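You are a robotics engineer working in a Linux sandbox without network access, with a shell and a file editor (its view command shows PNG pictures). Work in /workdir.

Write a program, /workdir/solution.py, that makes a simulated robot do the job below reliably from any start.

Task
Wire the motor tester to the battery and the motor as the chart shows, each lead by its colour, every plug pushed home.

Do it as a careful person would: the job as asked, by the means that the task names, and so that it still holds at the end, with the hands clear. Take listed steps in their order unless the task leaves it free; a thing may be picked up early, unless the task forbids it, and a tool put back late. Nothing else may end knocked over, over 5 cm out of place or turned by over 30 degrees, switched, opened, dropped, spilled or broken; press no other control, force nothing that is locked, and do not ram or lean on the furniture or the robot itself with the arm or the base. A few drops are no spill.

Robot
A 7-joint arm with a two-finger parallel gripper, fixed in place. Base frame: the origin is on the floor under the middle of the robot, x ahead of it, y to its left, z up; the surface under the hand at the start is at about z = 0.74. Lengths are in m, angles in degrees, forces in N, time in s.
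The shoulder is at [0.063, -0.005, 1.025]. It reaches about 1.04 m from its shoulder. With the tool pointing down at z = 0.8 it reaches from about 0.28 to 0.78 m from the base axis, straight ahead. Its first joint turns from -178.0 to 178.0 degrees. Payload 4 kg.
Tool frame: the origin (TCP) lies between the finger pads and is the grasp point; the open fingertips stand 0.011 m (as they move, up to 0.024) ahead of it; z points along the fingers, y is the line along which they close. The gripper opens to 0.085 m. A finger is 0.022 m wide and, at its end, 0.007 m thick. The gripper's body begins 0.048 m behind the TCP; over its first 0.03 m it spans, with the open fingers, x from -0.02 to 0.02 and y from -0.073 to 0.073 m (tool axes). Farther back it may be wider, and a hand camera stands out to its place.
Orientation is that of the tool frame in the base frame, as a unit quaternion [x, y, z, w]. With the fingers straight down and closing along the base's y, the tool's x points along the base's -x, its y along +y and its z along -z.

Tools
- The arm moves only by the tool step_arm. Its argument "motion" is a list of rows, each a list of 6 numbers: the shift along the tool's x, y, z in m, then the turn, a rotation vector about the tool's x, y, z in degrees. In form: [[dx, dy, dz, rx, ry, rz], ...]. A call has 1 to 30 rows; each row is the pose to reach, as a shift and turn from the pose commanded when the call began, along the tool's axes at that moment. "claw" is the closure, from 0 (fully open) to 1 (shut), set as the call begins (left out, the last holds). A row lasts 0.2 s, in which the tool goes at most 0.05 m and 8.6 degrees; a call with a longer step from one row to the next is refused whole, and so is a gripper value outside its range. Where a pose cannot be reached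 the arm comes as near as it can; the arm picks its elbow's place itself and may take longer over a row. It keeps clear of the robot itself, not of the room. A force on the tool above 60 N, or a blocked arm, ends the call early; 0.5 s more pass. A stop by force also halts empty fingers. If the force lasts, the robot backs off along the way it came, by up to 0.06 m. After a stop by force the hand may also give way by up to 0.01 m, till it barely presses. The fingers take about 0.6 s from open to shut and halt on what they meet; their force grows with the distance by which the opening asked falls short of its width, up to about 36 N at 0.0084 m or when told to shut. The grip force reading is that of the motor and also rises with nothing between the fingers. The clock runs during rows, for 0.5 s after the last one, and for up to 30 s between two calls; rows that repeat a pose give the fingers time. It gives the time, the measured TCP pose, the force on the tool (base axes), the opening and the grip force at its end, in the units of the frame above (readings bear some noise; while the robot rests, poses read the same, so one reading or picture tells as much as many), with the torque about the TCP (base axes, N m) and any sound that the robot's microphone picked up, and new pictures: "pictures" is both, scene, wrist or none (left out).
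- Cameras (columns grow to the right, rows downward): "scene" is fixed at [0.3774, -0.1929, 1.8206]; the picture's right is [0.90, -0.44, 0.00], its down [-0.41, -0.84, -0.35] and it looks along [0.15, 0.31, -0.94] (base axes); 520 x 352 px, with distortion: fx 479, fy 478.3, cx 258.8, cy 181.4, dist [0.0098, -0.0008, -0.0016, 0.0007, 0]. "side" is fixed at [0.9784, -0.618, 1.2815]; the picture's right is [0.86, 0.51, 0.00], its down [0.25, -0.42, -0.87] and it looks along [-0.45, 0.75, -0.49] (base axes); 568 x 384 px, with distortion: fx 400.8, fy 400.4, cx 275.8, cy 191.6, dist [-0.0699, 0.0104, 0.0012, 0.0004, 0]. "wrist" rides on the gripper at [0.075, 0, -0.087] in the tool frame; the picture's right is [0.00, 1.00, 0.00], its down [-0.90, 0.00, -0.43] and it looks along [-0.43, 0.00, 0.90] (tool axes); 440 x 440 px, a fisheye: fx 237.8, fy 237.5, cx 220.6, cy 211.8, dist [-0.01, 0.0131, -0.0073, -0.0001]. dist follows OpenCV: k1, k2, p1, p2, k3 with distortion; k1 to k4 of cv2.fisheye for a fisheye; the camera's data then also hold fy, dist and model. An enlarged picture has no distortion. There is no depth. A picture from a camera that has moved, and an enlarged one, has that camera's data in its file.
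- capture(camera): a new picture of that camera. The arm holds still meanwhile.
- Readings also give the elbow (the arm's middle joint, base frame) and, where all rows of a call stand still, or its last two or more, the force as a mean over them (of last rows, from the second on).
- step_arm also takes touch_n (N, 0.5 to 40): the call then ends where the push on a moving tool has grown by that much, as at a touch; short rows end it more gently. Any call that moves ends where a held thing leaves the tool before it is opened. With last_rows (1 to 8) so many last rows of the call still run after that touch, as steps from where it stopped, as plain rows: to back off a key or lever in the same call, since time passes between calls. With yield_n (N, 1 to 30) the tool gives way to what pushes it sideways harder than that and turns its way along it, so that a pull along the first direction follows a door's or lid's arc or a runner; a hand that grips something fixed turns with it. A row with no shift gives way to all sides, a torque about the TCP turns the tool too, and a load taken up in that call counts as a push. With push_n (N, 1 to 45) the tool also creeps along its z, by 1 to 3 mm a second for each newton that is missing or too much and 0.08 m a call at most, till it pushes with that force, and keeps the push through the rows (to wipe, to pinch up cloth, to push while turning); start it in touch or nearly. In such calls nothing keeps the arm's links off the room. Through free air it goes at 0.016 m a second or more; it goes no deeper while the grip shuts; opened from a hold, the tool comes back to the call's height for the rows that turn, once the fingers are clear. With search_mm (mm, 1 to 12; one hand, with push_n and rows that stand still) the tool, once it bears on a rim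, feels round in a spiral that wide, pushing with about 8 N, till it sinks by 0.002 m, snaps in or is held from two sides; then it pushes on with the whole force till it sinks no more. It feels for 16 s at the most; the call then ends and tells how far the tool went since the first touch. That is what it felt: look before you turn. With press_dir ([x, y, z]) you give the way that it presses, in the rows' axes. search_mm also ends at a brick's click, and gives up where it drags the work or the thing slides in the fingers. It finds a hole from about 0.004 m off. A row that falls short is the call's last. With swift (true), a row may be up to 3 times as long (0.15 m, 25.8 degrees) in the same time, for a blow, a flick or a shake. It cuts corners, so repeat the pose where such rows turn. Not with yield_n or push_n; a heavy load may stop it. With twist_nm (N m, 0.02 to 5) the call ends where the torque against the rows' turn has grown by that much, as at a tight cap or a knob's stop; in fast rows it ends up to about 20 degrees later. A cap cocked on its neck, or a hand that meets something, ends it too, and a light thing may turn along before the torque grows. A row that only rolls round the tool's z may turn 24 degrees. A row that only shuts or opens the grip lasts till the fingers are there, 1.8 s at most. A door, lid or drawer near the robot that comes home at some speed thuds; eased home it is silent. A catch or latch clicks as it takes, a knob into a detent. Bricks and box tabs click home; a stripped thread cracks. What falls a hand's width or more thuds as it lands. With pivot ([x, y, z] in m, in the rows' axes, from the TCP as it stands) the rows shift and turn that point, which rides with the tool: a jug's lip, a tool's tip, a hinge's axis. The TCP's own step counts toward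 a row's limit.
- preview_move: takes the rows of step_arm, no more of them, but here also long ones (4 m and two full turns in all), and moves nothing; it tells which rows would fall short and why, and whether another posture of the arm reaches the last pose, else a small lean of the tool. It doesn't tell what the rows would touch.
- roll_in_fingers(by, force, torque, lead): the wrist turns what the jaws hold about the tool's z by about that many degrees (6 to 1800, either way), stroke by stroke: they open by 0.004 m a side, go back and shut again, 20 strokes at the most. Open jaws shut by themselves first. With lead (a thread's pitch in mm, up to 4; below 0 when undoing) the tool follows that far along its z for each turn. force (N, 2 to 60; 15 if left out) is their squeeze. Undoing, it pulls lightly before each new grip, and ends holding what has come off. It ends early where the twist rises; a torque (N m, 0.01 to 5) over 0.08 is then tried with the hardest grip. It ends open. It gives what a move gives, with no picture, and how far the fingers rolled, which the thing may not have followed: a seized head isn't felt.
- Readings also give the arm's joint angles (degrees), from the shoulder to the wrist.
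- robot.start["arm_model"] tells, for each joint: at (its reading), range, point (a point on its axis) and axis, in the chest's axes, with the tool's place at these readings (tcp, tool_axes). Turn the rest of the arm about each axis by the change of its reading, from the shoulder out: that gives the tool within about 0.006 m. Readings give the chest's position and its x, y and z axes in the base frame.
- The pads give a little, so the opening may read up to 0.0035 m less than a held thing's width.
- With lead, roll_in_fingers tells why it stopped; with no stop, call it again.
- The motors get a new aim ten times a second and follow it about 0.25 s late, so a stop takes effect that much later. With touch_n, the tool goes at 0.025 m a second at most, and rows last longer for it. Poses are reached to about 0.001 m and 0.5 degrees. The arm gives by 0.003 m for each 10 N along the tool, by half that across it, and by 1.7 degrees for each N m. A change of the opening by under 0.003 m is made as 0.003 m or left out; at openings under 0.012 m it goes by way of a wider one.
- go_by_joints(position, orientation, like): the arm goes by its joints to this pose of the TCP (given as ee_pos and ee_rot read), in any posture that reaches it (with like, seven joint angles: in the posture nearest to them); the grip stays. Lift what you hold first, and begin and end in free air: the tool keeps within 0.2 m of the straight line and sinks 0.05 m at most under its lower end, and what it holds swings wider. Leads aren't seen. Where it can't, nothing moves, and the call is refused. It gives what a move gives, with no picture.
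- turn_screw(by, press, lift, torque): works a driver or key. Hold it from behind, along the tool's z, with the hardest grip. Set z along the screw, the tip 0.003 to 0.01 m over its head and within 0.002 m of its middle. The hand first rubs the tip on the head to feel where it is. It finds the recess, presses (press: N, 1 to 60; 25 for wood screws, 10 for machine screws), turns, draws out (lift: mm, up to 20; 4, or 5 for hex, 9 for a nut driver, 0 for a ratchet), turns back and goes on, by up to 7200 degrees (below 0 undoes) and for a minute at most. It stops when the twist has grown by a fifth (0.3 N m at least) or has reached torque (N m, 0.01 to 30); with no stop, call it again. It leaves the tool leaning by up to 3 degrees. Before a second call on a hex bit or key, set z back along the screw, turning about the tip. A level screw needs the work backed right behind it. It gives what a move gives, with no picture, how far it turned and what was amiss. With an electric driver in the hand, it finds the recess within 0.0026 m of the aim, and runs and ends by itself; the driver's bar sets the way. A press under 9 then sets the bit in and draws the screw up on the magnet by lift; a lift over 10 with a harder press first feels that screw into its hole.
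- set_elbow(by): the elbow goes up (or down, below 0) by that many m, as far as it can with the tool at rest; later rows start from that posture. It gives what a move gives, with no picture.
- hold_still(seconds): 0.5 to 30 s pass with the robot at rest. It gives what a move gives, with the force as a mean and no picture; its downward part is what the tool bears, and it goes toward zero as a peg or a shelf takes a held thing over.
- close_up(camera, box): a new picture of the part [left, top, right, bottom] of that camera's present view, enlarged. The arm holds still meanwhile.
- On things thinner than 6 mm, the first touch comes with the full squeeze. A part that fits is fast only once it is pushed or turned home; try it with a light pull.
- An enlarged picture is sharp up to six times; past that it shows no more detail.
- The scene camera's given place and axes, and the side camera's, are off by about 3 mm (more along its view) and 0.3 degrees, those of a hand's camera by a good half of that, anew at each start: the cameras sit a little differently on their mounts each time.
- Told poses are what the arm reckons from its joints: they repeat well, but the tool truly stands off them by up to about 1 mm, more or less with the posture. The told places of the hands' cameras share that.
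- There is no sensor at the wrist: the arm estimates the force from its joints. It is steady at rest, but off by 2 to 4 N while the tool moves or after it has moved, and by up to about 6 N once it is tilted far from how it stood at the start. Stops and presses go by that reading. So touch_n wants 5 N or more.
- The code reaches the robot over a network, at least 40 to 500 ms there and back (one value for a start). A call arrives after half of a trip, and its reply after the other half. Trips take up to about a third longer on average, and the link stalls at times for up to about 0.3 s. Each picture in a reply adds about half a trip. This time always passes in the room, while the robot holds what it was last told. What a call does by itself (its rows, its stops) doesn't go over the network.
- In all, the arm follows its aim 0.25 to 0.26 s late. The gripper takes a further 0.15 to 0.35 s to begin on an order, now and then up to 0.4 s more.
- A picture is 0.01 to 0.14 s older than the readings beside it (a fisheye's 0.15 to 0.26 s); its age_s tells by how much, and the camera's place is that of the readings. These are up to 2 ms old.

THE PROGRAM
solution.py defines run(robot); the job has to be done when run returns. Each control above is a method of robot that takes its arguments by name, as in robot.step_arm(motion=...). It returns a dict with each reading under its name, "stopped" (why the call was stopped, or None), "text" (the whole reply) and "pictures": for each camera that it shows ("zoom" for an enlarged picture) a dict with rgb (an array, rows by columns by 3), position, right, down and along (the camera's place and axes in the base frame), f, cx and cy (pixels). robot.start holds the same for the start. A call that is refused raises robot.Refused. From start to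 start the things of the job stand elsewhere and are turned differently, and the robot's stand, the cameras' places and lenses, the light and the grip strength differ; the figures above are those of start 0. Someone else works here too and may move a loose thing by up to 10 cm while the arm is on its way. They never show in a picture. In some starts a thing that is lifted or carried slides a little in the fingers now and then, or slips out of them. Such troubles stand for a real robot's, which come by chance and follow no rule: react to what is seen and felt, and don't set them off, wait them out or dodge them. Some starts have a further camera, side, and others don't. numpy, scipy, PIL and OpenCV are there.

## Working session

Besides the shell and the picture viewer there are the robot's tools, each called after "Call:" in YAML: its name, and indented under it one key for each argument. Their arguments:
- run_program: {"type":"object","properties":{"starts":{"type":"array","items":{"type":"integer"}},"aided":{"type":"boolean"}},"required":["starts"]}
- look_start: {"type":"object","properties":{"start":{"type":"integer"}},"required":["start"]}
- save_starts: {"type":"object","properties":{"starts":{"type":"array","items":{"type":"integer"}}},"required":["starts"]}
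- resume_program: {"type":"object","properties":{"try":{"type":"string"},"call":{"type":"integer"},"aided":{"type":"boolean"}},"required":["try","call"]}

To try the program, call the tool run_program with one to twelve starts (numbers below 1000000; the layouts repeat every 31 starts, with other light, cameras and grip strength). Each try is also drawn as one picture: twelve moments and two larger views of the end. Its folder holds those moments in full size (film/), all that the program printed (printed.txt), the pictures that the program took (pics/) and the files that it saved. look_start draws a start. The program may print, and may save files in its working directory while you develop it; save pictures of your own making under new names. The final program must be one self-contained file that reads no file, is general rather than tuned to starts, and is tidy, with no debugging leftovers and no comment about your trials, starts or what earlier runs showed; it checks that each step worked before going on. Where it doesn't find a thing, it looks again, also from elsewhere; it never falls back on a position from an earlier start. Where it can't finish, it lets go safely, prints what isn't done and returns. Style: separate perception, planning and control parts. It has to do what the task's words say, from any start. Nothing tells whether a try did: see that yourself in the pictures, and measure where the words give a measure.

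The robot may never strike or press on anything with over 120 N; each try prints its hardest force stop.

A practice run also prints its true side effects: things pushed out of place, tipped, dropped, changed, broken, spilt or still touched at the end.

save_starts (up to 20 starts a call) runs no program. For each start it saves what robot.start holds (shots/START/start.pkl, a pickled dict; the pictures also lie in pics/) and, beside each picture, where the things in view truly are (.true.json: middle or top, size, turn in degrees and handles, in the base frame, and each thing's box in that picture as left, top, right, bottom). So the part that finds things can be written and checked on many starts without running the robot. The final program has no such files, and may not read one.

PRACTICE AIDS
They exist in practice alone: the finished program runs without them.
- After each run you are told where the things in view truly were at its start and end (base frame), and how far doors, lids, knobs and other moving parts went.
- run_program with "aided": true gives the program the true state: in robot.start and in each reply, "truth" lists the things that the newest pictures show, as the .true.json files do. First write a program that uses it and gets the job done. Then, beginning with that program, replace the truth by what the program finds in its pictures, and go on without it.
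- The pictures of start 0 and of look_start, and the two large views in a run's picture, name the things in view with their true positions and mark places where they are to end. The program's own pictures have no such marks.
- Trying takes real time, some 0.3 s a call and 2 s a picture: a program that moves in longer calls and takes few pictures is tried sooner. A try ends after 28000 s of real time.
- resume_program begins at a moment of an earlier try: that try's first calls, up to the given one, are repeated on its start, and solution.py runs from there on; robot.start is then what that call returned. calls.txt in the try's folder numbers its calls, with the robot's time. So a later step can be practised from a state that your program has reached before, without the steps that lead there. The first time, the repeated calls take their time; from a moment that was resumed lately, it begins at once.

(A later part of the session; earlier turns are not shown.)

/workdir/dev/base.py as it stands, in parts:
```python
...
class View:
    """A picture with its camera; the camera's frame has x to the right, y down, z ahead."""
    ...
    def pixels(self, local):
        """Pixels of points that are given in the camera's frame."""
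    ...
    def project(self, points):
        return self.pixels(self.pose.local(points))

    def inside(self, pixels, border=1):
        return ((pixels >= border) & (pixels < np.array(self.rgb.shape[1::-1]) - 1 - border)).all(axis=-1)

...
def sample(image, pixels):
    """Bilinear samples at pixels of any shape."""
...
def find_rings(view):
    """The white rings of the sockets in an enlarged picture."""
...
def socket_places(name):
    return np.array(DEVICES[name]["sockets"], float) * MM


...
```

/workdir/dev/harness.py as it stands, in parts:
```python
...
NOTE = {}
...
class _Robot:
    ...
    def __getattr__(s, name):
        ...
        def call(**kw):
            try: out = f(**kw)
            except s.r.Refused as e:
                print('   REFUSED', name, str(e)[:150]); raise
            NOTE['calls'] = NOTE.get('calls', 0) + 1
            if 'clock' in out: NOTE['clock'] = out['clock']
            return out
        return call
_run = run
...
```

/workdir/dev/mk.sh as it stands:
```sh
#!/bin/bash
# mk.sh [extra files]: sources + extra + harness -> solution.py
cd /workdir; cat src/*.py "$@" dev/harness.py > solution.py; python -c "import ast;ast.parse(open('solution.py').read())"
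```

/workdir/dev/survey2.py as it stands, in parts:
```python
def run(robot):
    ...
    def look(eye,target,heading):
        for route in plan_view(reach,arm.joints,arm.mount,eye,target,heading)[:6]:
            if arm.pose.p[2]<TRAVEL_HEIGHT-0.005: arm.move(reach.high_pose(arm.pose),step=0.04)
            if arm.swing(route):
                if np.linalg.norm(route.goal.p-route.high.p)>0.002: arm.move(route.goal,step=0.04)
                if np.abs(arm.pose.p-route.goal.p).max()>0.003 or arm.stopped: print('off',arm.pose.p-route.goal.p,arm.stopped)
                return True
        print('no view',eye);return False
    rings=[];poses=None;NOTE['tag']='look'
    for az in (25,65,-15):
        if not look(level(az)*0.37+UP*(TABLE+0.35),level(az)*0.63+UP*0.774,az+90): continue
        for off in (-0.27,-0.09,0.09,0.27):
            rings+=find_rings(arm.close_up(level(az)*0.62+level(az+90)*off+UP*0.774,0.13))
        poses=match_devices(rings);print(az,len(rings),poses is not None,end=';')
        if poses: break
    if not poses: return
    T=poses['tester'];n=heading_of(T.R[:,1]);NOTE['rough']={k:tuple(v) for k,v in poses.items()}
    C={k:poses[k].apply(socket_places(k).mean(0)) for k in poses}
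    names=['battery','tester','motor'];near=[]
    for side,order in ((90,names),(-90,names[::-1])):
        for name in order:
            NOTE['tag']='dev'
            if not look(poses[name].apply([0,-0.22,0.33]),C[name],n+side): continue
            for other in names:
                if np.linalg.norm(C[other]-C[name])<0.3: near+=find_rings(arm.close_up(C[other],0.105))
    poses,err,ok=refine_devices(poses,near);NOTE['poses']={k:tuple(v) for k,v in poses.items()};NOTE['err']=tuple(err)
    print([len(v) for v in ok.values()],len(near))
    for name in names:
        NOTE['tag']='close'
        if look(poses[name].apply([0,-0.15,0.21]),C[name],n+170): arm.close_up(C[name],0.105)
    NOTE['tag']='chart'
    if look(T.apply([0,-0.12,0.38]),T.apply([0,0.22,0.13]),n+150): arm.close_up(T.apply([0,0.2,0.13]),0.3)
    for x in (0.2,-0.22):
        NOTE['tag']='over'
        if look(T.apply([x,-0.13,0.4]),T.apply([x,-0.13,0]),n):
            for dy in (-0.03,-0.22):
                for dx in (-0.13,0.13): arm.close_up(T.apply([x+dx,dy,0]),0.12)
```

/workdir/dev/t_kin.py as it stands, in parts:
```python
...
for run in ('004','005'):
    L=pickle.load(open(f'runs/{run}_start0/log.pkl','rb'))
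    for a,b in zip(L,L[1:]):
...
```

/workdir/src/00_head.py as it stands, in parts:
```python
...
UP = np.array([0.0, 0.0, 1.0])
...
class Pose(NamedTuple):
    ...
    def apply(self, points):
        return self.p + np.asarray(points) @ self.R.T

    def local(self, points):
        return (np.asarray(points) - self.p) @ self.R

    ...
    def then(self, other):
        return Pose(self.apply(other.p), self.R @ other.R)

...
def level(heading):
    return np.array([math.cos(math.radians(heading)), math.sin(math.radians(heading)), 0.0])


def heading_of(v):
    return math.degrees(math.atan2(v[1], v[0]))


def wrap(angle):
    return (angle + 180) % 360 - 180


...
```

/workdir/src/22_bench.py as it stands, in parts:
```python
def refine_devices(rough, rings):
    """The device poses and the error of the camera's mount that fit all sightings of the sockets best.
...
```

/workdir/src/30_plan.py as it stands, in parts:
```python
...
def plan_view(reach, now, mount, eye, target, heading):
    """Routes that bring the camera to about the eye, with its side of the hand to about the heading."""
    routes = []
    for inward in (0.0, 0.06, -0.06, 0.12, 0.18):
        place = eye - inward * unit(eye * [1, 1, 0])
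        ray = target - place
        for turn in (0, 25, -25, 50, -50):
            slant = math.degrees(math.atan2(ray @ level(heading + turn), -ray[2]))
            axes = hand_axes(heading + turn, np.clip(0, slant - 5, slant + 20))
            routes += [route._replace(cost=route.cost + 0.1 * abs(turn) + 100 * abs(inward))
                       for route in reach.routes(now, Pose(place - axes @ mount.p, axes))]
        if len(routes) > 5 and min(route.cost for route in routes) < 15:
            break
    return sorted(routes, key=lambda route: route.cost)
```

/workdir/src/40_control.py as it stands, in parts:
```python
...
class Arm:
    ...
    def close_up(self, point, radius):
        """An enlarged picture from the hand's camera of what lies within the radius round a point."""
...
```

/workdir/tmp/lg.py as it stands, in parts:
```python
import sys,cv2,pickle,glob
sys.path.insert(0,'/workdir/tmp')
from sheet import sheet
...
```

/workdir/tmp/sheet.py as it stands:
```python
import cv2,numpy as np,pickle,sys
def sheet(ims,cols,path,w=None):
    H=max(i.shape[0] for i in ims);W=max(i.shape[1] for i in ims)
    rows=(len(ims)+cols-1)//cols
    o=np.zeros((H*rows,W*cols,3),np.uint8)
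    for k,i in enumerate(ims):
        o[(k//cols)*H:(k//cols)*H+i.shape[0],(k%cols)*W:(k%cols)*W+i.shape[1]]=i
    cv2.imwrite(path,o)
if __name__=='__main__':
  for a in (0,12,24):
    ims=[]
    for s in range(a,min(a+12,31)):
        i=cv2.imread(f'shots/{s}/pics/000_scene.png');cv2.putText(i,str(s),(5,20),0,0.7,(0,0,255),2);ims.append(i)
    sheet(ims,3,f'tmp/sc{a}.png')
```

Call:
run_program:
  starts: [8,29,19]

```text
start 8: the program ran to its end; ended at 37 s after 23 calls; force stops 0; side effects: none; picture: runs/012_start8/film.png
truly, at the start (base frame, m): black lead middle [0.479, 0.179, 0.743]; black plug middle [0.495, 0.343, 0.746], turned 157.0 degrees; black plug middle [0.464, 0.015, 0.746], turned 155.0 degrees; red lead middle [0.505, 0.101, 0.743]; red plug middle [0.503, 0.276, 0.746], turned 176.0 degrees; red plug middle [0.512, -0.074, 0.746], turned 7.0 degrees; blue lead middle [0.444, -0.327, 0.743]; blue plug middle [0.44, -0.174, 0.746], turned -179.0 degrees; blue plug middle [0.454, -0.48, 0.746], turned 3.0 degrees; yellow lead middle [0.517, -0.303, 0.744]; yellow plug middle [0.484, -0.154, 0.746], turned 18.0 degrees; yellow plug middle [0.558, -0.451, 0.746], turned 162.0 degrees; orange lead middle [0.389, -0.218, 0.743]; orange plug middle [0.426, -0.069, 0.746], turned -15.0 degrees; orange plug middle [0.348, -0.365, 0.746], turned 161.0 degrees; wiring chart middle [0.759, -0.19, 0.873], turned -99.0 degrees
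truly, at the end (base frame, m): black lead middle [0.479, 0.179, 0.743]; black plug middle [0.495, 0.343, 0.746], turned 157.0 degrees; black plug middle [0.464, 0.015, 0.746], turned 155.0 degrees; red lead middle [0.505, 0.101, 0.743]; red plug middle [0.503, 0.276, 0.746], turned 176.0 degrees; red plug middle [0.512, -0.074, 0.746], turned 7.0 degrees; blue lead middle [0.444, -0.327, 0.743]; blue plug middle [0.44, -0.174, 0.746], turned -179.0 degrees; blue plug middle [0.454, -0.48, 0.746], turned 3.0 degrees; yellow lead middle [0.517, -0.303, 0.744]; yellow plug middle [0.484, -0.154, 0.746], turned 18.0 degrees; yellow plug middle [0.558, -0.451, 0.746], turned 162.0 degrees; orange lead middle [0.389, -0.218, 0.743]; orange plug middle [0.426, -0.069, 0.746], turned -15.0 degrees; orange plug middle [0.348, -0.365, 0.746], turned 161.0 degrees
25 3 False;65 3 False;-15 13 False;cpu 1 s, clock 34.0, calls 23, pics 12

start 29: the program ran to its end; ended at 28 s after 25 calls; force stops 0; side effects: none; picture: runs/012_start29/film.png
truly, at the start (base frame, m): black lead middle [0.532, 0.162, 0.757]; black plug middle [0.575, 0.316, 0.746], turned -122.0 degrees; black plug middle [0.495, -0.002, 0.746], turned 118.0 degrees; red lead middle [0.329, 0.069, 0.743]; red plug middle [0.343, 0.243, 0.746], turned 173.0 degrees; red plug middle [0.319, -0.106, 0.746], turned 1.0 degrees; blue lead middle [0.339, -0.146, 0.743]; blue plug middle [0.393, -0.002, 0.746], turned 159.0 degrees; blue plug middle [0.291, -0.291, 0.746], turned -19.0 degrees; yellow lead middle [0.466, -0.195, 0.743]; yellow plug middle [0.442, -0.044, 0.746], turned -172.0 degrees; yellow plug middle [0.491, -0.347, 0.746], turned -169.0 degrees; orange lead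 middle [0.411, -0.279, 0.743]; orange plug middle [0.434, -0.128, 0.746], turned -10.0 degrees; orange plug middle [0.383, -0.43, 0.746], turned 166.0 degrees
truly, at the end (base frame, m): black lead middle [0.532, 0.162, 0.757]; black plug middle [0.575, 0.316, 0.746], turned -122.0 degrees; black plug middle [0.495, -0.002, 0.746], turned 118.0 degrees; red lead middle [0.329, 0.069, 0.743]; red plug middle [0.343, 0.243, 0.746], turned 173.0 degrees; red plug middle [0.319, -0.106, 0.746], turned 1.0 degrees; blue lead middle [0.339, -0.146, 0.743]; blue plug middle [0.393, -0.002, 0.746], turned 159.0 degrees; blue plug middle [0.291, -0.291, 0.746], turned -19.0 degrees; yellow lead middle [0.466, -0.195, 0.743]; yellow plug middle [0.442, -0.044, 0.746], turned -172.0 degrees; yellow plug middle [0.491, -0.347, 0.746], turned -169.0 degrees; orange lead middle [0.411, -0.279, 0.743]; orange plug middle [0.434, -0.128, 0.746], turned -10.0 degrees; orange plug middle [0.383, -0.43, 0.746], turned 166.0 degrees
   REFUSED go_by_joints it found no way there; nothing moved
   REFUSED go_by_joints it found no way there; nothing moved
25 6 False;65 6 False;-15 19 False;cpu 1 s, clock 27.3, calls 23, pics 12

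start 19: the program ran to its end; ended at 22 s after 23 calls; force stops 0; side effects: none; picture: runs/012_start19/film.png
truly, at the start (base frame, m): black lead middle [0.301, 0.584, 0.743]; black plug middle [0.199, 0.714, 0.746], turned 65.0 degrees; black plug middle [0.403, 0.455, 0.746], turned 141.0 degrees; red lead middle [0.213, 0.431, 0.743]; red plug middle [0.127, 0.584, 0.746], turned -153.0 degrees; red plug middle [0.302, 0.281, 0.746], turned 35.0 degrees; blue lead middle [0.551, 0.254, 0.743]; blue plug middle [0.417, 0.329, 0.746], turned 65.0 degrees; blue plug middle [0.687, 0.184, 0.746], turned -32.0 degrees; yellow lead middle [0.644, 0.206, 0.743]; yellow plug middle [0.55, 0.327, 0.746], turned -142.0 degrees; yellow plug middle [0.738, 0.086, 0.746], turned -149.0 degrees; orange lead middle [0.538, 0.085, 0.743]; orange plug middle [0.404, 0.158, 0.746], turned 61.0 degrees; orange plug middle [0.67, 0.008, 0.746], turned -123.0 degrees
truly, at the end (base frame, m): black lead middle [0.301, 0.584, 0.743]; black plug middle [0.199, 0.714, 0.746], turned 65.0 degrees; black plug middle [0.403, 0.455, 0.746], turned 141.0 degrees; red lead middle [0.213, 0.431, 0.743]; red plug middle [0.127, 0.584, 0.746], turned -153.0 degrees; red plug middle [0.302, 0.281, 0.746], turned 35.0 degrees; blue lead middle [0.551, 0.254, 0.743]; blue plug middle [0.417, 0.329, 0.746], turned 65.0 degrees; blue plug middle [0.687, 0.184, 0.746], turned -32.0 degrees; yellow lead middle [0.644, 0.206, 0.743]; yellow plug middle [0.55, 0.327, 0.746], turned -142.0 degrees; yellow plug middle [0.738, 0.086, 0.746], turned -149.0 degrees; orange lead middle [0.538, 0.085, 0.743]; orange plug middle [0.404, 0.158, 0.746], turned 61.0 degrees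; orange plug middle [0.67, 0.008, 0.746], turned -123.0 degrees
25 9 False;65 16 False;-15 16 False;cpu 1 s, clock 21.5, calls 23, pics 12
```

```bash
cd /workdir && cat > dev/off.py <<'E'
"""offline helpers: from dev.off import *"""
import glob,pickle,sys,json
for _f in sorted(glob.glob('/workdir/src/*.py')): exec(compile(open(_f).read(),_f,'exec'),globals())
sys.path.insert(0,'/workdir/tmp')
from sheet import sheet
def load(run,start=None):
    d=sorted(glob.glob('/workdir/runs/%03d_start%s'%(run,'*' if start is None else start)))[0]
    L=pickle.load(open(d+'/log.pkl','rb'))
    for z in L['pics']: z['rgb']=cv2.imdecode(z['jpg'],1)
    return L['pics'],L['note']
def starts(run): return sorted(int(d.split('start')[-1]) for d in glob.glob('/workdir/runs/%03d_start*'%run))
def view(z,err=None):
    v=View(z);v.pose=v.pose.then(Pose(*(err or z['error'])));return v
def bgr(z): return np.ascontiguousarray((z.rgb if isinstance(z,View) else z['rgb'])[:,:,::-1])
def label(i,t,size=None):
    if size: i=cv2.resize(i,(size,size*i.shape[0]//i.shape[1]),interpolation=cv2.INTER_AREA)
    cv2.putText(i,str(t),(4,14),0,0.5,(0,255,0),1);return i
def truth(s):
    th={}
    for f in glob.glob(f'/workdir/shots/{s%31}/pics/*.true.json'):
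        for t in json.load(open(f))['things']: th[(t['name'],tuple(t['centre']))]=t
    return list(th.values())
def start(s): return pickle.load(open(f'/workdir/shots/{s}/start.pkl','rb'))
E
python - <<'E'
from dev.off import *
ims=[]
for s in (8,29,19):
    P,N=load(12,s)
    for k,z in enumerate(P):
        v=view(z);r=find_rings(v);i=bgr(z)
        for x in r: cv2.circle(i,tuple(x.pixel.astype(int)),14,(0,255,0),1)
        if (s!=19 and k>=8) or (s==19 and k<8): ims.append(label(i,f"{s} {k} f{z['f']:.0f}",380))
sheet(ims,4,'tmp/a.png')
E
```

```text
(no output)
```

View /workdir/tmp/a.png

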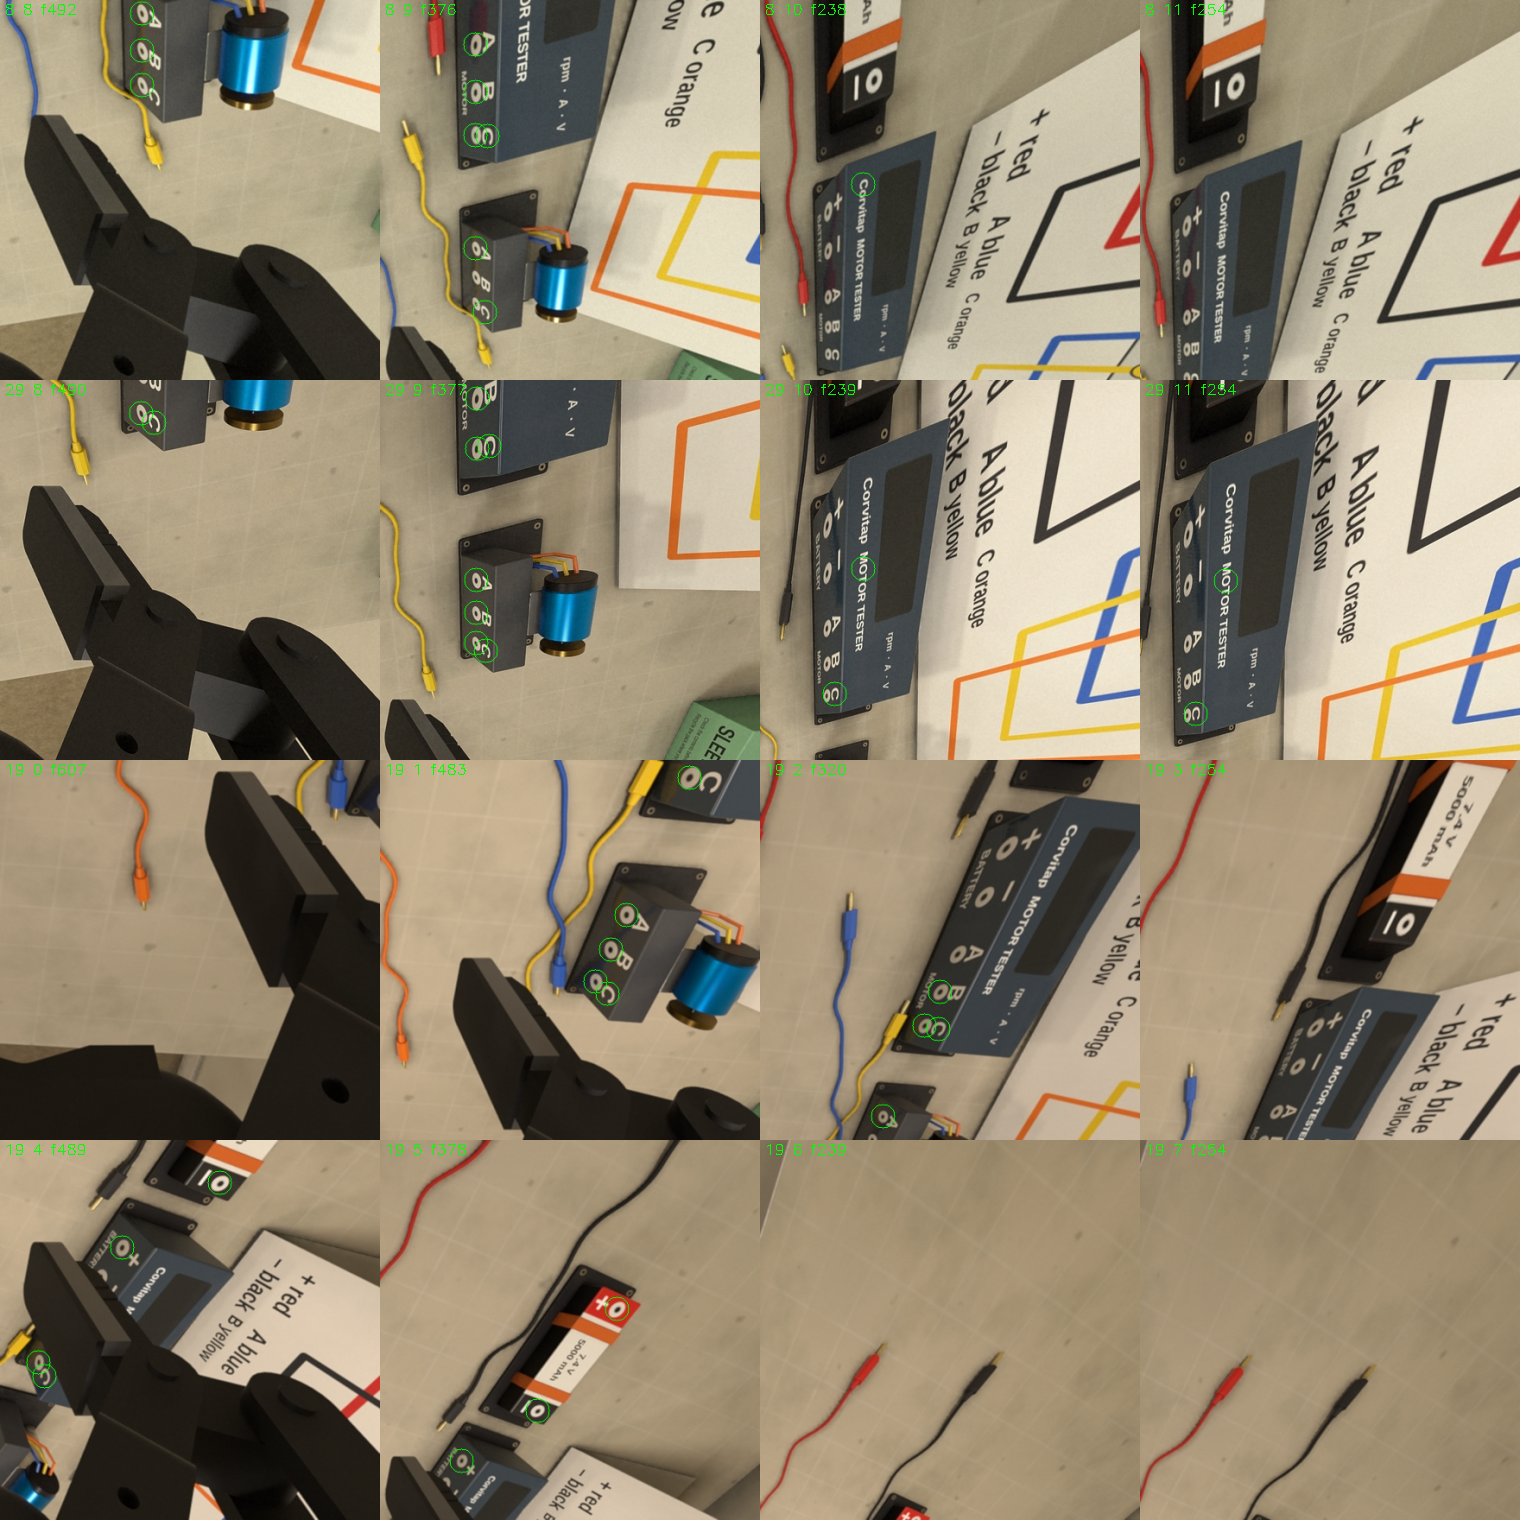

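```bash
cd /workdir && sed -i 's/for turn in (0, 25, -25, 50, -50):/for turn in (0, 15, -15, 30, -30):/' src/30_plan.py && python - <<'E'
s=open('dev/harness.py').read()
s=s.replace("print('   REFUSED', name, str(e)[:150]); raise","print('   REFUSED', name, str(e)[:40], NOTE.get('q'), np.round(kw.get('like', 0)).astype(int).tolist()); raise")
s=s.replace("            if 'clock' in out: NOTE['clock'] = out['clock']\n","            if 'clock' in out: NOTE['clock'] = out['clock']\n            if 'joint angles' in out: NOTE['q'] = [round(a) for a in out['joint angles']]\n")
open('dev/harness.py','w').write(s)
s=open('dev/survey2.py').read()
s=s.replace("az+90): continue","az+180): continue").replace("(-0.27,-0.09,0.09,0.27)","(-0.24,-0.08,0.08,0.24)").replace("(25,65,-15)","(25,-10,60)")
a=s.index("    for side,order");b=s.index("    poses,err,ok")
s=s[:a]+'''    NOTE['tag']='dev'
    for name in names[::-1]:
        for side in (-1,1):
            eye=poses[name].apply([-side*0.07,-0.17,0.25])
            if look(eye,C[name],heading_of(eye-C[name])): near+=find_rings(arm.close_up(C[name],0.105))
    for turn in (60,-60):
        if look(C['battery']+level(n+turn)*0.05+UP*0.2,C['battery'],n+turn): near+=find_rings(arm.close_up(C['battery'],0.08))
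'''+s[b:]
a=s.index("    for name in names:\n        NOTE['tag']='close'");b=s.index("    NOTE['tag']='chart'")
s=s[:a]+s[b:]
s=s.replace("n+150","n+180")
open('dev/survey2.py','w').write(s)
E
dev/mk.sh dev/survey2.py
```

```text
(no output)
```

Call:
run_program:
  starts: [8,29,19]

```text
start 8: the program ran to its end; ended at 143 s after 67 calls; force stops 0; side effects: none; picture: runs/013_start8/film.png
truly, at the start (base frame, m): black lead middle [0.479, 0.179, 0.743]; black plug middle [0.495, 0.343, 0.746], turned 157.0 degrees; black plug middle [0.464, 0.015, 0.746], turned 155.0 degrees; red lead middle [0.505, 0.101, 0.743]; red plug middle [0.503, 0.276, 0.746], turned 176.0 degrees; red plug middle [0.512, -0.074, 0.746], turned 7.0 degrees; blue lead middle [0.444, -0.327, 0.743]; blue plug middle [0.44, -0.174, 0.746], turned -179.0 degrees; blue plug middle [0.454, -0.48, 0.746], turned 3.0 degrees; yellow lead middle [0.517, -0.303, 0.744]; yellow plug middle [0.484, -0.154, 0.746], turned 18.0 degrees; yellow plug middle [0.558, -0.451, 0.746], turned 162.0 degrees; orange lead middle [0.389, -0.218, 0.743]; orange plug middle [0.426, -0.069, 0.746], turned -15.0 degrees; orange plug middle [0.348, -0.365, 0.746], turned 161.0 degrees; wiring chart middle [0.759, -0.19, 0.873], turned -99.0 degrees
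truly, at the end (base frame, m): black lead middle [0.479, 0.179, 0.743]; black plug middle [0.495, 0.343, 0.746], turned 157.0 degrees; black plug middle [0.464, 0.015, 0.746], turned 155.0 degrees; red lead middle [0.505, 0.101, 0.743]; red plug middle [0.503, 0.276, 0.746], turned 176.0 degrees; red plug middle [0.512, -0.074, 0.746], turned 7.0 degrees; blue lead middle [0.444, -0.327, 0.743]; blue plug middle [0.44, -0.174, 0.746], turned -179.0 degrees; blue plug middle [0.454, -0.48, 0.746], turned 3.0 degrees; yellow lead middle [0.517, -0.303, 0.744]; yellow plug middle [0.484, -0.154, 0.746], turned 18.0 degrees; yellow plug middle [0.558, -0.451, 0.746], turned 162.0 degrees; orange lead middle [0.389, -0.218, 0.743]; orange plug middle [0.426, -0.069, 0.746], turned -15.0 degrees; orange plug middle [0.348, -0.365, 0.746], turned 161.0 degrees
25 4 False;-10 21 True;[10, 9, 6] 29
cpu 3 s, clock 140.4, calls 67, pics 25

start 29: the program ran to its end; ended at 121 s after 67 calls; force stops 0; side effects: none; picture: runs/013_start29/film.png
truly, at the start (base frame, m): black lead middle [0.532, 0.162, 0.757]; black plug middle [0.575, 0.316, 0.746], turned -122.0 degrees; black plug middle [0.495, -0.002, 0.746], turned 118.0 degrees; red lead middle [0.329, 0.069, 0.743]; red plug middle [0.343, 0.243, 0.746], turned 173.0 degrees; red plug middle [0.319, -0.106, 0.746], turned 1.0 degrees; blue lead middle [0.339, -0.146, 0.743]; blue plug middle [0.393, -0.002, 0.746], turned 159.0 degrees; blue plug middle [0.291, -0.291, 0.746], turned -19.0 degrees; yellow lead middle [0.466, -0.195, 0.743]; yellow plug middle [0.442, -0.044, 0.746], turned -172.0 degrees; yellow plug middle [0.491, -0.347, 0.746], turned -169.0 degrees; orange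 lead middle [0.411, -0.279, 0.743]; orange plug middle [0.434, -0.128, 0.746], turned -10.0 degrees; orange plug middle [0.383, -0.43, 0.746], turned 166.0 degrees
truly, at the end (base frame, m): black lead middle [0.532, 0.162, 0.757]; black plug middle [0.575, 0.316, 0.746], turned -122.0 degrees; black plug middle [0.495, -0.002, 0.746], turned 118.0 degrees; red lead middle [0.329, 0.069, 0.743]; red plug middle [0.343, 0.243, 0.746], turned 173.0 degrees; red plug middle [0.319, -0.106, 0.746], turned 1.0 degrees; blue lead middle [0.339, -0.146, 0.743]; blue plug middle [0.393, -0.002, 0.746], turned 159.0 degrees; blue plug middle [0.291, -0.291, 0.746], turned -19.0 degrees; yellow lead middle [0.466, -0.195, 0.743]; yellow plug middle [0.442, -0.044, 0.746], turned -172.0 degrees; yellow plug middle [0.491, -0.347, 0.746], turned -169.0 degrees; orange lead middle [0.411, -0.279, 0.743]; orange plug middle [0.434, -0.128, 0.746], turned -10.0 degrees; orange plug middle [0.383, -0.43, 0.746], turned 166.0 degrees
25 6 False;-10 27 True;[10, 9, 6] 29
cpu 3 s, clock 121.1, calls 67, pics 25

start 19: the program ran to its end; ended at 113 s after 73 calls; force stops 0; side effects: none; picture: runs/013_start19/film.png
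truly, at the start (base frame, m): black lead middle [0.301, 0.584, 0.743]; black plug middle [0.199, 0.714, 0.746], turned 65.0 degrees; black plug middle [0.403, 0.455, 0.746], turned 141.0 degrees; red lead middle [0.213, 0.431, 0.743]; red plug middle [0.127, 0.584, 0.746], turned -153.0 degrees; red plug middle [0.302, 0.281, 0.746], turned 35.0 degrees; blue lead middle [0.551, 0.254, 0.743]; blue plug middle [0.417, 0.329, 0.746], turned 65.0 degrees; blue plug middle [0.687, 0.184, 0.746], turned -32.0 degrees; yellow lead middle [0.644, 0.206, 0.743]; yellow plug middle [0.55, 0.327, 0.746], turned -142.0 degrees; yellow plug middle [0.738, 0.086, 0.746], turned -149.0 degrees; orange lead middle [0.538, 0.085, 0.743]; orange plug middle [0.404, 0.158, 0.746], turned 61.0 degrees; orange plug middle [0.67, 0.008, 0.746], turned -123.0 degrees
truly, at the end (base frame, m): black lead middle [0.301, 0.584, 0.743]; black plug middle [0.199, 0.714, 0.746], turned 65.0 degrees; black plug middle [0.403, 0.455, 0.746], turned 141.0 degrees; red lead middle [0.213, 0.431, 0.743]; red plug middle [0.127, 0.584, 0.746], turned -153.0 degrees; red plug middle [0.302, 0.281, 0.746], turned 35.0 degrees; blue lead middle [0.551, 0.254, 0.743]; blue plug middle [0.417, 0.329, 0.746], turned 65.0 degrees; blue plug middle [0.687, 0.184, 0.746], turned -32.0 degrees; yellow lead middle [0.644, 0.206, 0.743]; yellow plug middle [0.55, 0.327, 0.746], turned -142.0 degrees; yellow plug middle [0.738, 0.086, 0.746], turned -149.0 degrees; orange lead middle [0.538, 0.085, 0.743]; orange plug middle [0.404, 0.158, 0.746], turned 61.0 degrees; orange plug middle [0.67, 0.008, 0.746], turned -123.0 degrees
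25 15 False;-10 17 False;60 27 True;[8, 7, 4] 28
cpu 3 s, clock 112.3, calls 73, pics 29
```

```bash
cd /workdir && cat > dev/t_ba.py <<'E'
from dev.off import *
np.set_printoptions(precision=1,suppress=True,linewidth=200)
run=int(sys.argv[1])
for s in starts(run):
    P,N=load(run,s);rough={k:Pose(*v) for k,v in N['rough'].items()}
    views=[View(z) for z in P if z['tag']=='dev'];Z=[z for z in P if z['tag']=='dev'];R=[find_rings(v) for v in views]
    poses,err,ok=refine_devices(rough,sum(R,[]))
    T=poses['tester']
    print(s,'err',err.p*1e3,Rotation.from_matrix(err.R).as_rotvec(degrees=True).round(2).tolist(),{k:(T.local(p.p)*1e3,round(wrap(heading_of(p.R[:,0])-heading_of(T.R[:,0])),2),round(p.p[2]*1e3-740,1)) for k,p in poses.items()})
    for z,v,rs in zip(Z,views,R):
        out=[]
        for r in rs:
            best=min(((v.pixels(l:=err.local(v.pose.local(p.apply(pl))))-r.pixel)*l[2]/v.focal*1e3 for k,p in poses.items() for pl in socket_places(k)),key=np.linalg.norm)
            out.append(best)
        print('   ',z['q'].round().astype(int),*out)
E
python -m dev.t_ba 13
```

```text
8 err [-1.2 -2.3 -2.3] [0.02, -0.16, 0.08] {'tester': (array([0., 0., 0.]), 0.0, np.float64(-0.2)), 'battery': (array([-221. ,   44. ,    0.4]), 0.03, np.float64(0.2)), 'motor': (array([219.3,  -0.3,   0.1]), 0.04, np.float64(-0.1))}
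    [-59  31 -11  90 -17  54 -98] [  1.8 -11.1] [0.1 0.1] [0.  0.1] [0.  0.1]
    [ -10   20   37  112  -34   36 -134] [  1.7 -12.3] [-0.1 -0. ] [-0.1 -0. ] [-0. -0.]
    [ 19  20  61 119 -48  51 -86] [  3.7 -10.7] [ 0.2 -0.1] [ 0.1 -0.1] [ 0.2 -0.1] [ 0.1 -0.1] [ 0.  -0.1] [-0.   0.4]
    [  58   51  107  125  -65   67 -127] [-0.1  0.1] [  3.2 -12.3] [-0.   0.1] [-0.   0.2] [-0.   0.2] [-0.   0.3]
    [  63   27   72  118  -52   45 -120] [-0.3 -0. ] [-0.2  0. ]
    [   2   27  -41  106 -135  -52  -89] [ 0.1 -0.5] [-0.1 -0.5]
    [  5  38 -13  86   9  58  40] [ 0.1 -0.1] [ 0.  -0.3]
    [ 29  38  19  84 -14  60 -66] [-0.   0.1] [ 0.1 -0. ]
19 err [0.3 0.3 0.4] [0.01, -0.31, 0.21] {'tester': (array([0., 0., 0.]), 0.0, np.float64(0.4)), 'battery': (array([-220.6,   45.6,   -0.4]), -0.44, np.float64(-0.0)), 'motor': (array([218.6,   0.5,  -0.5]), -0.13, np.float64(-0.1))}
    [ 27  40  38  81 133 -67  90] [  2.  -11.7] [ 0.2 -0.7] [ 0.2 -0.7] [ 0.2 -0.8]
    [ 56  35  55  98 133 -47  41] [  1.9 -10.4] [0.1 1.6] [0.1 1.5] [0.1 1.7]
    [ 59  28  43 103 134 -50  76] [-1.4  0.6] [ 3.  -9.8] [-0.5  0.6] [-0.4  0.6] [-0.3  0.5] [-0.3  0.3] [-0.3  0.4]
    [ 44  23  -7 104  20  36 140] [  3.1 -13.8] [ 0.2 -1.5] [ 0.3 -1.6] [ 0.  -1.5] [-0.1 -1.4] [-0.2 -1.3]
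    [ 32  36 -43  92  39  47 144] [ 0.2 -1.1] [-0.3 -0.5]
    [ 74  35   1  83  20  51 118] [0.5 0.5] [0.4 0.1]
    [ 66  53  17  54 -14  75  54] [-0.3  0.3] [ 0.4 -0.1]
    [ 71  55  21  50 -18  77 -69] [0.5 0.5]
29 err [-0.   0.1  0.3] [0.02, -0.05, -0.01] {'tester': (array([0., 0., 0.]), 0.0, np.float64(0.1)), 'battery': (array([-220.8,   43.6,   -0. ]), 0.01, np.float64(0.1)), 'motor': (array([219. ,   0.4,  -0.3]), 0.02, np.float64(-0.2))}
    [-54  26  -9  99 -20  49 -99] [  2.  -10.9] [0.1 0.2] [0.1 0.2] [-0.   0.2]
    [  -5   16   34  117  -32   36 -127] [  3.9 -11.8] [-0.1 -0.1] [-0.1 -0.1] [-0.1 -0.1]
    [ 41  36  92 124 -63  68 -76] [ 0.1 -0. ] [ 0.1 -0. ] [  3.7 -10.6] [ 0. -0.] [-0.  -0.1] [-0.1 -0.1] [-0.2 -0.3]
    [  67   54  110  126  -64   68 -135] [  3.2 -12.5] [-0.  0.] [0. 0.] [0. 0.] [-0.  0.] [0.  0.1]
    [  70   30   74  116  -52   46 -126] [-0.   0.1] [0.1 0.1]
    [  10   29  -39  102 -135  -55  -93] [ 0.1 -0.1] [ 0. -0.]
    [ 11  38 -12  84   8  58  35] [-0.   0.1] [-0. -0.]
    [ 34  40  21  82 -15  61 -71] [-0. -0.] [ 0.  -0.1]
```

```bash
cd /workdir && cat > dev/t_col.py <<'E'
from dev.off import *
np.set_printoptions(precision=2,suppress=True,linewidth=200)
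data=[(s,[view(z,load(13,s)[1]['err']) for z in load(13,s)[0] if z['tag']=='over']) for s in (8,19,29)]
for s in (0,3,12): data.append((s,[View(z) for z in pickle.load(open(f'runs/011_start{s}/log.pkl','rb')) if z['tag']=='over']))
res={}
for s,views in data:
    for v in views:
        px=v.rgb.reshape(-1,3)[::7].astype(float);lum=px.sum(1);tab=np.median(px[lum>np.percentile(lum,50)],axis=0)
        for t in truth(s):
            if 'plug' in t['name']:
                u=v.project(np.array(t['centre']))
                if v.inside(u,15) and v.focal[0]>400:
                    c=sample(cv2.blur(v.rgb,(5,5)),u[None])[0]/tab;res.setdefault(t['name'],[]).append(np.r_[s,c,tab])
for k,a in res.items():
    a=np.array(a);print(k,len(a),'med',np.median(a[:,1:4],0),'min',a[:,1:4].min(0),'max',a[:,1:4].max(0))
print(a[::3,4:])
ims=[label(bgr(v),f'{s} {v.focal[0]:.0f}',300) for s,views in data[:3] for v in views];sheet(ims,6,'tmp/a.png')
E
python -m dev.t_col
```

```text
blue plug 12 med [0.41 0.61 1.2 ] min [0.29 0.51 1.07] max [0.45 0.66 1.28]
orange plug 14 med [1.27 0.69 0.35] min [1.01 0.53 0.21] max [1.32 0.81 0.58]
red plug 12 med [1.06 0.32 0.32] min [1.02 0.26 0.24] max [1.18 0.58 0.66]
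black plug 7 med [0.42 0.44 0.51] min [0.26 0.26 0.26] max [0.51 0.54 0.62]
yellow plug 7 med [1.27 1.13 0.37] min [1.1  0.96 0.28] max [1.39 1.25 0.53]
[[171. 157. 132.]
 [157. 146. 118.]
 [192. 171. 136.]]
```

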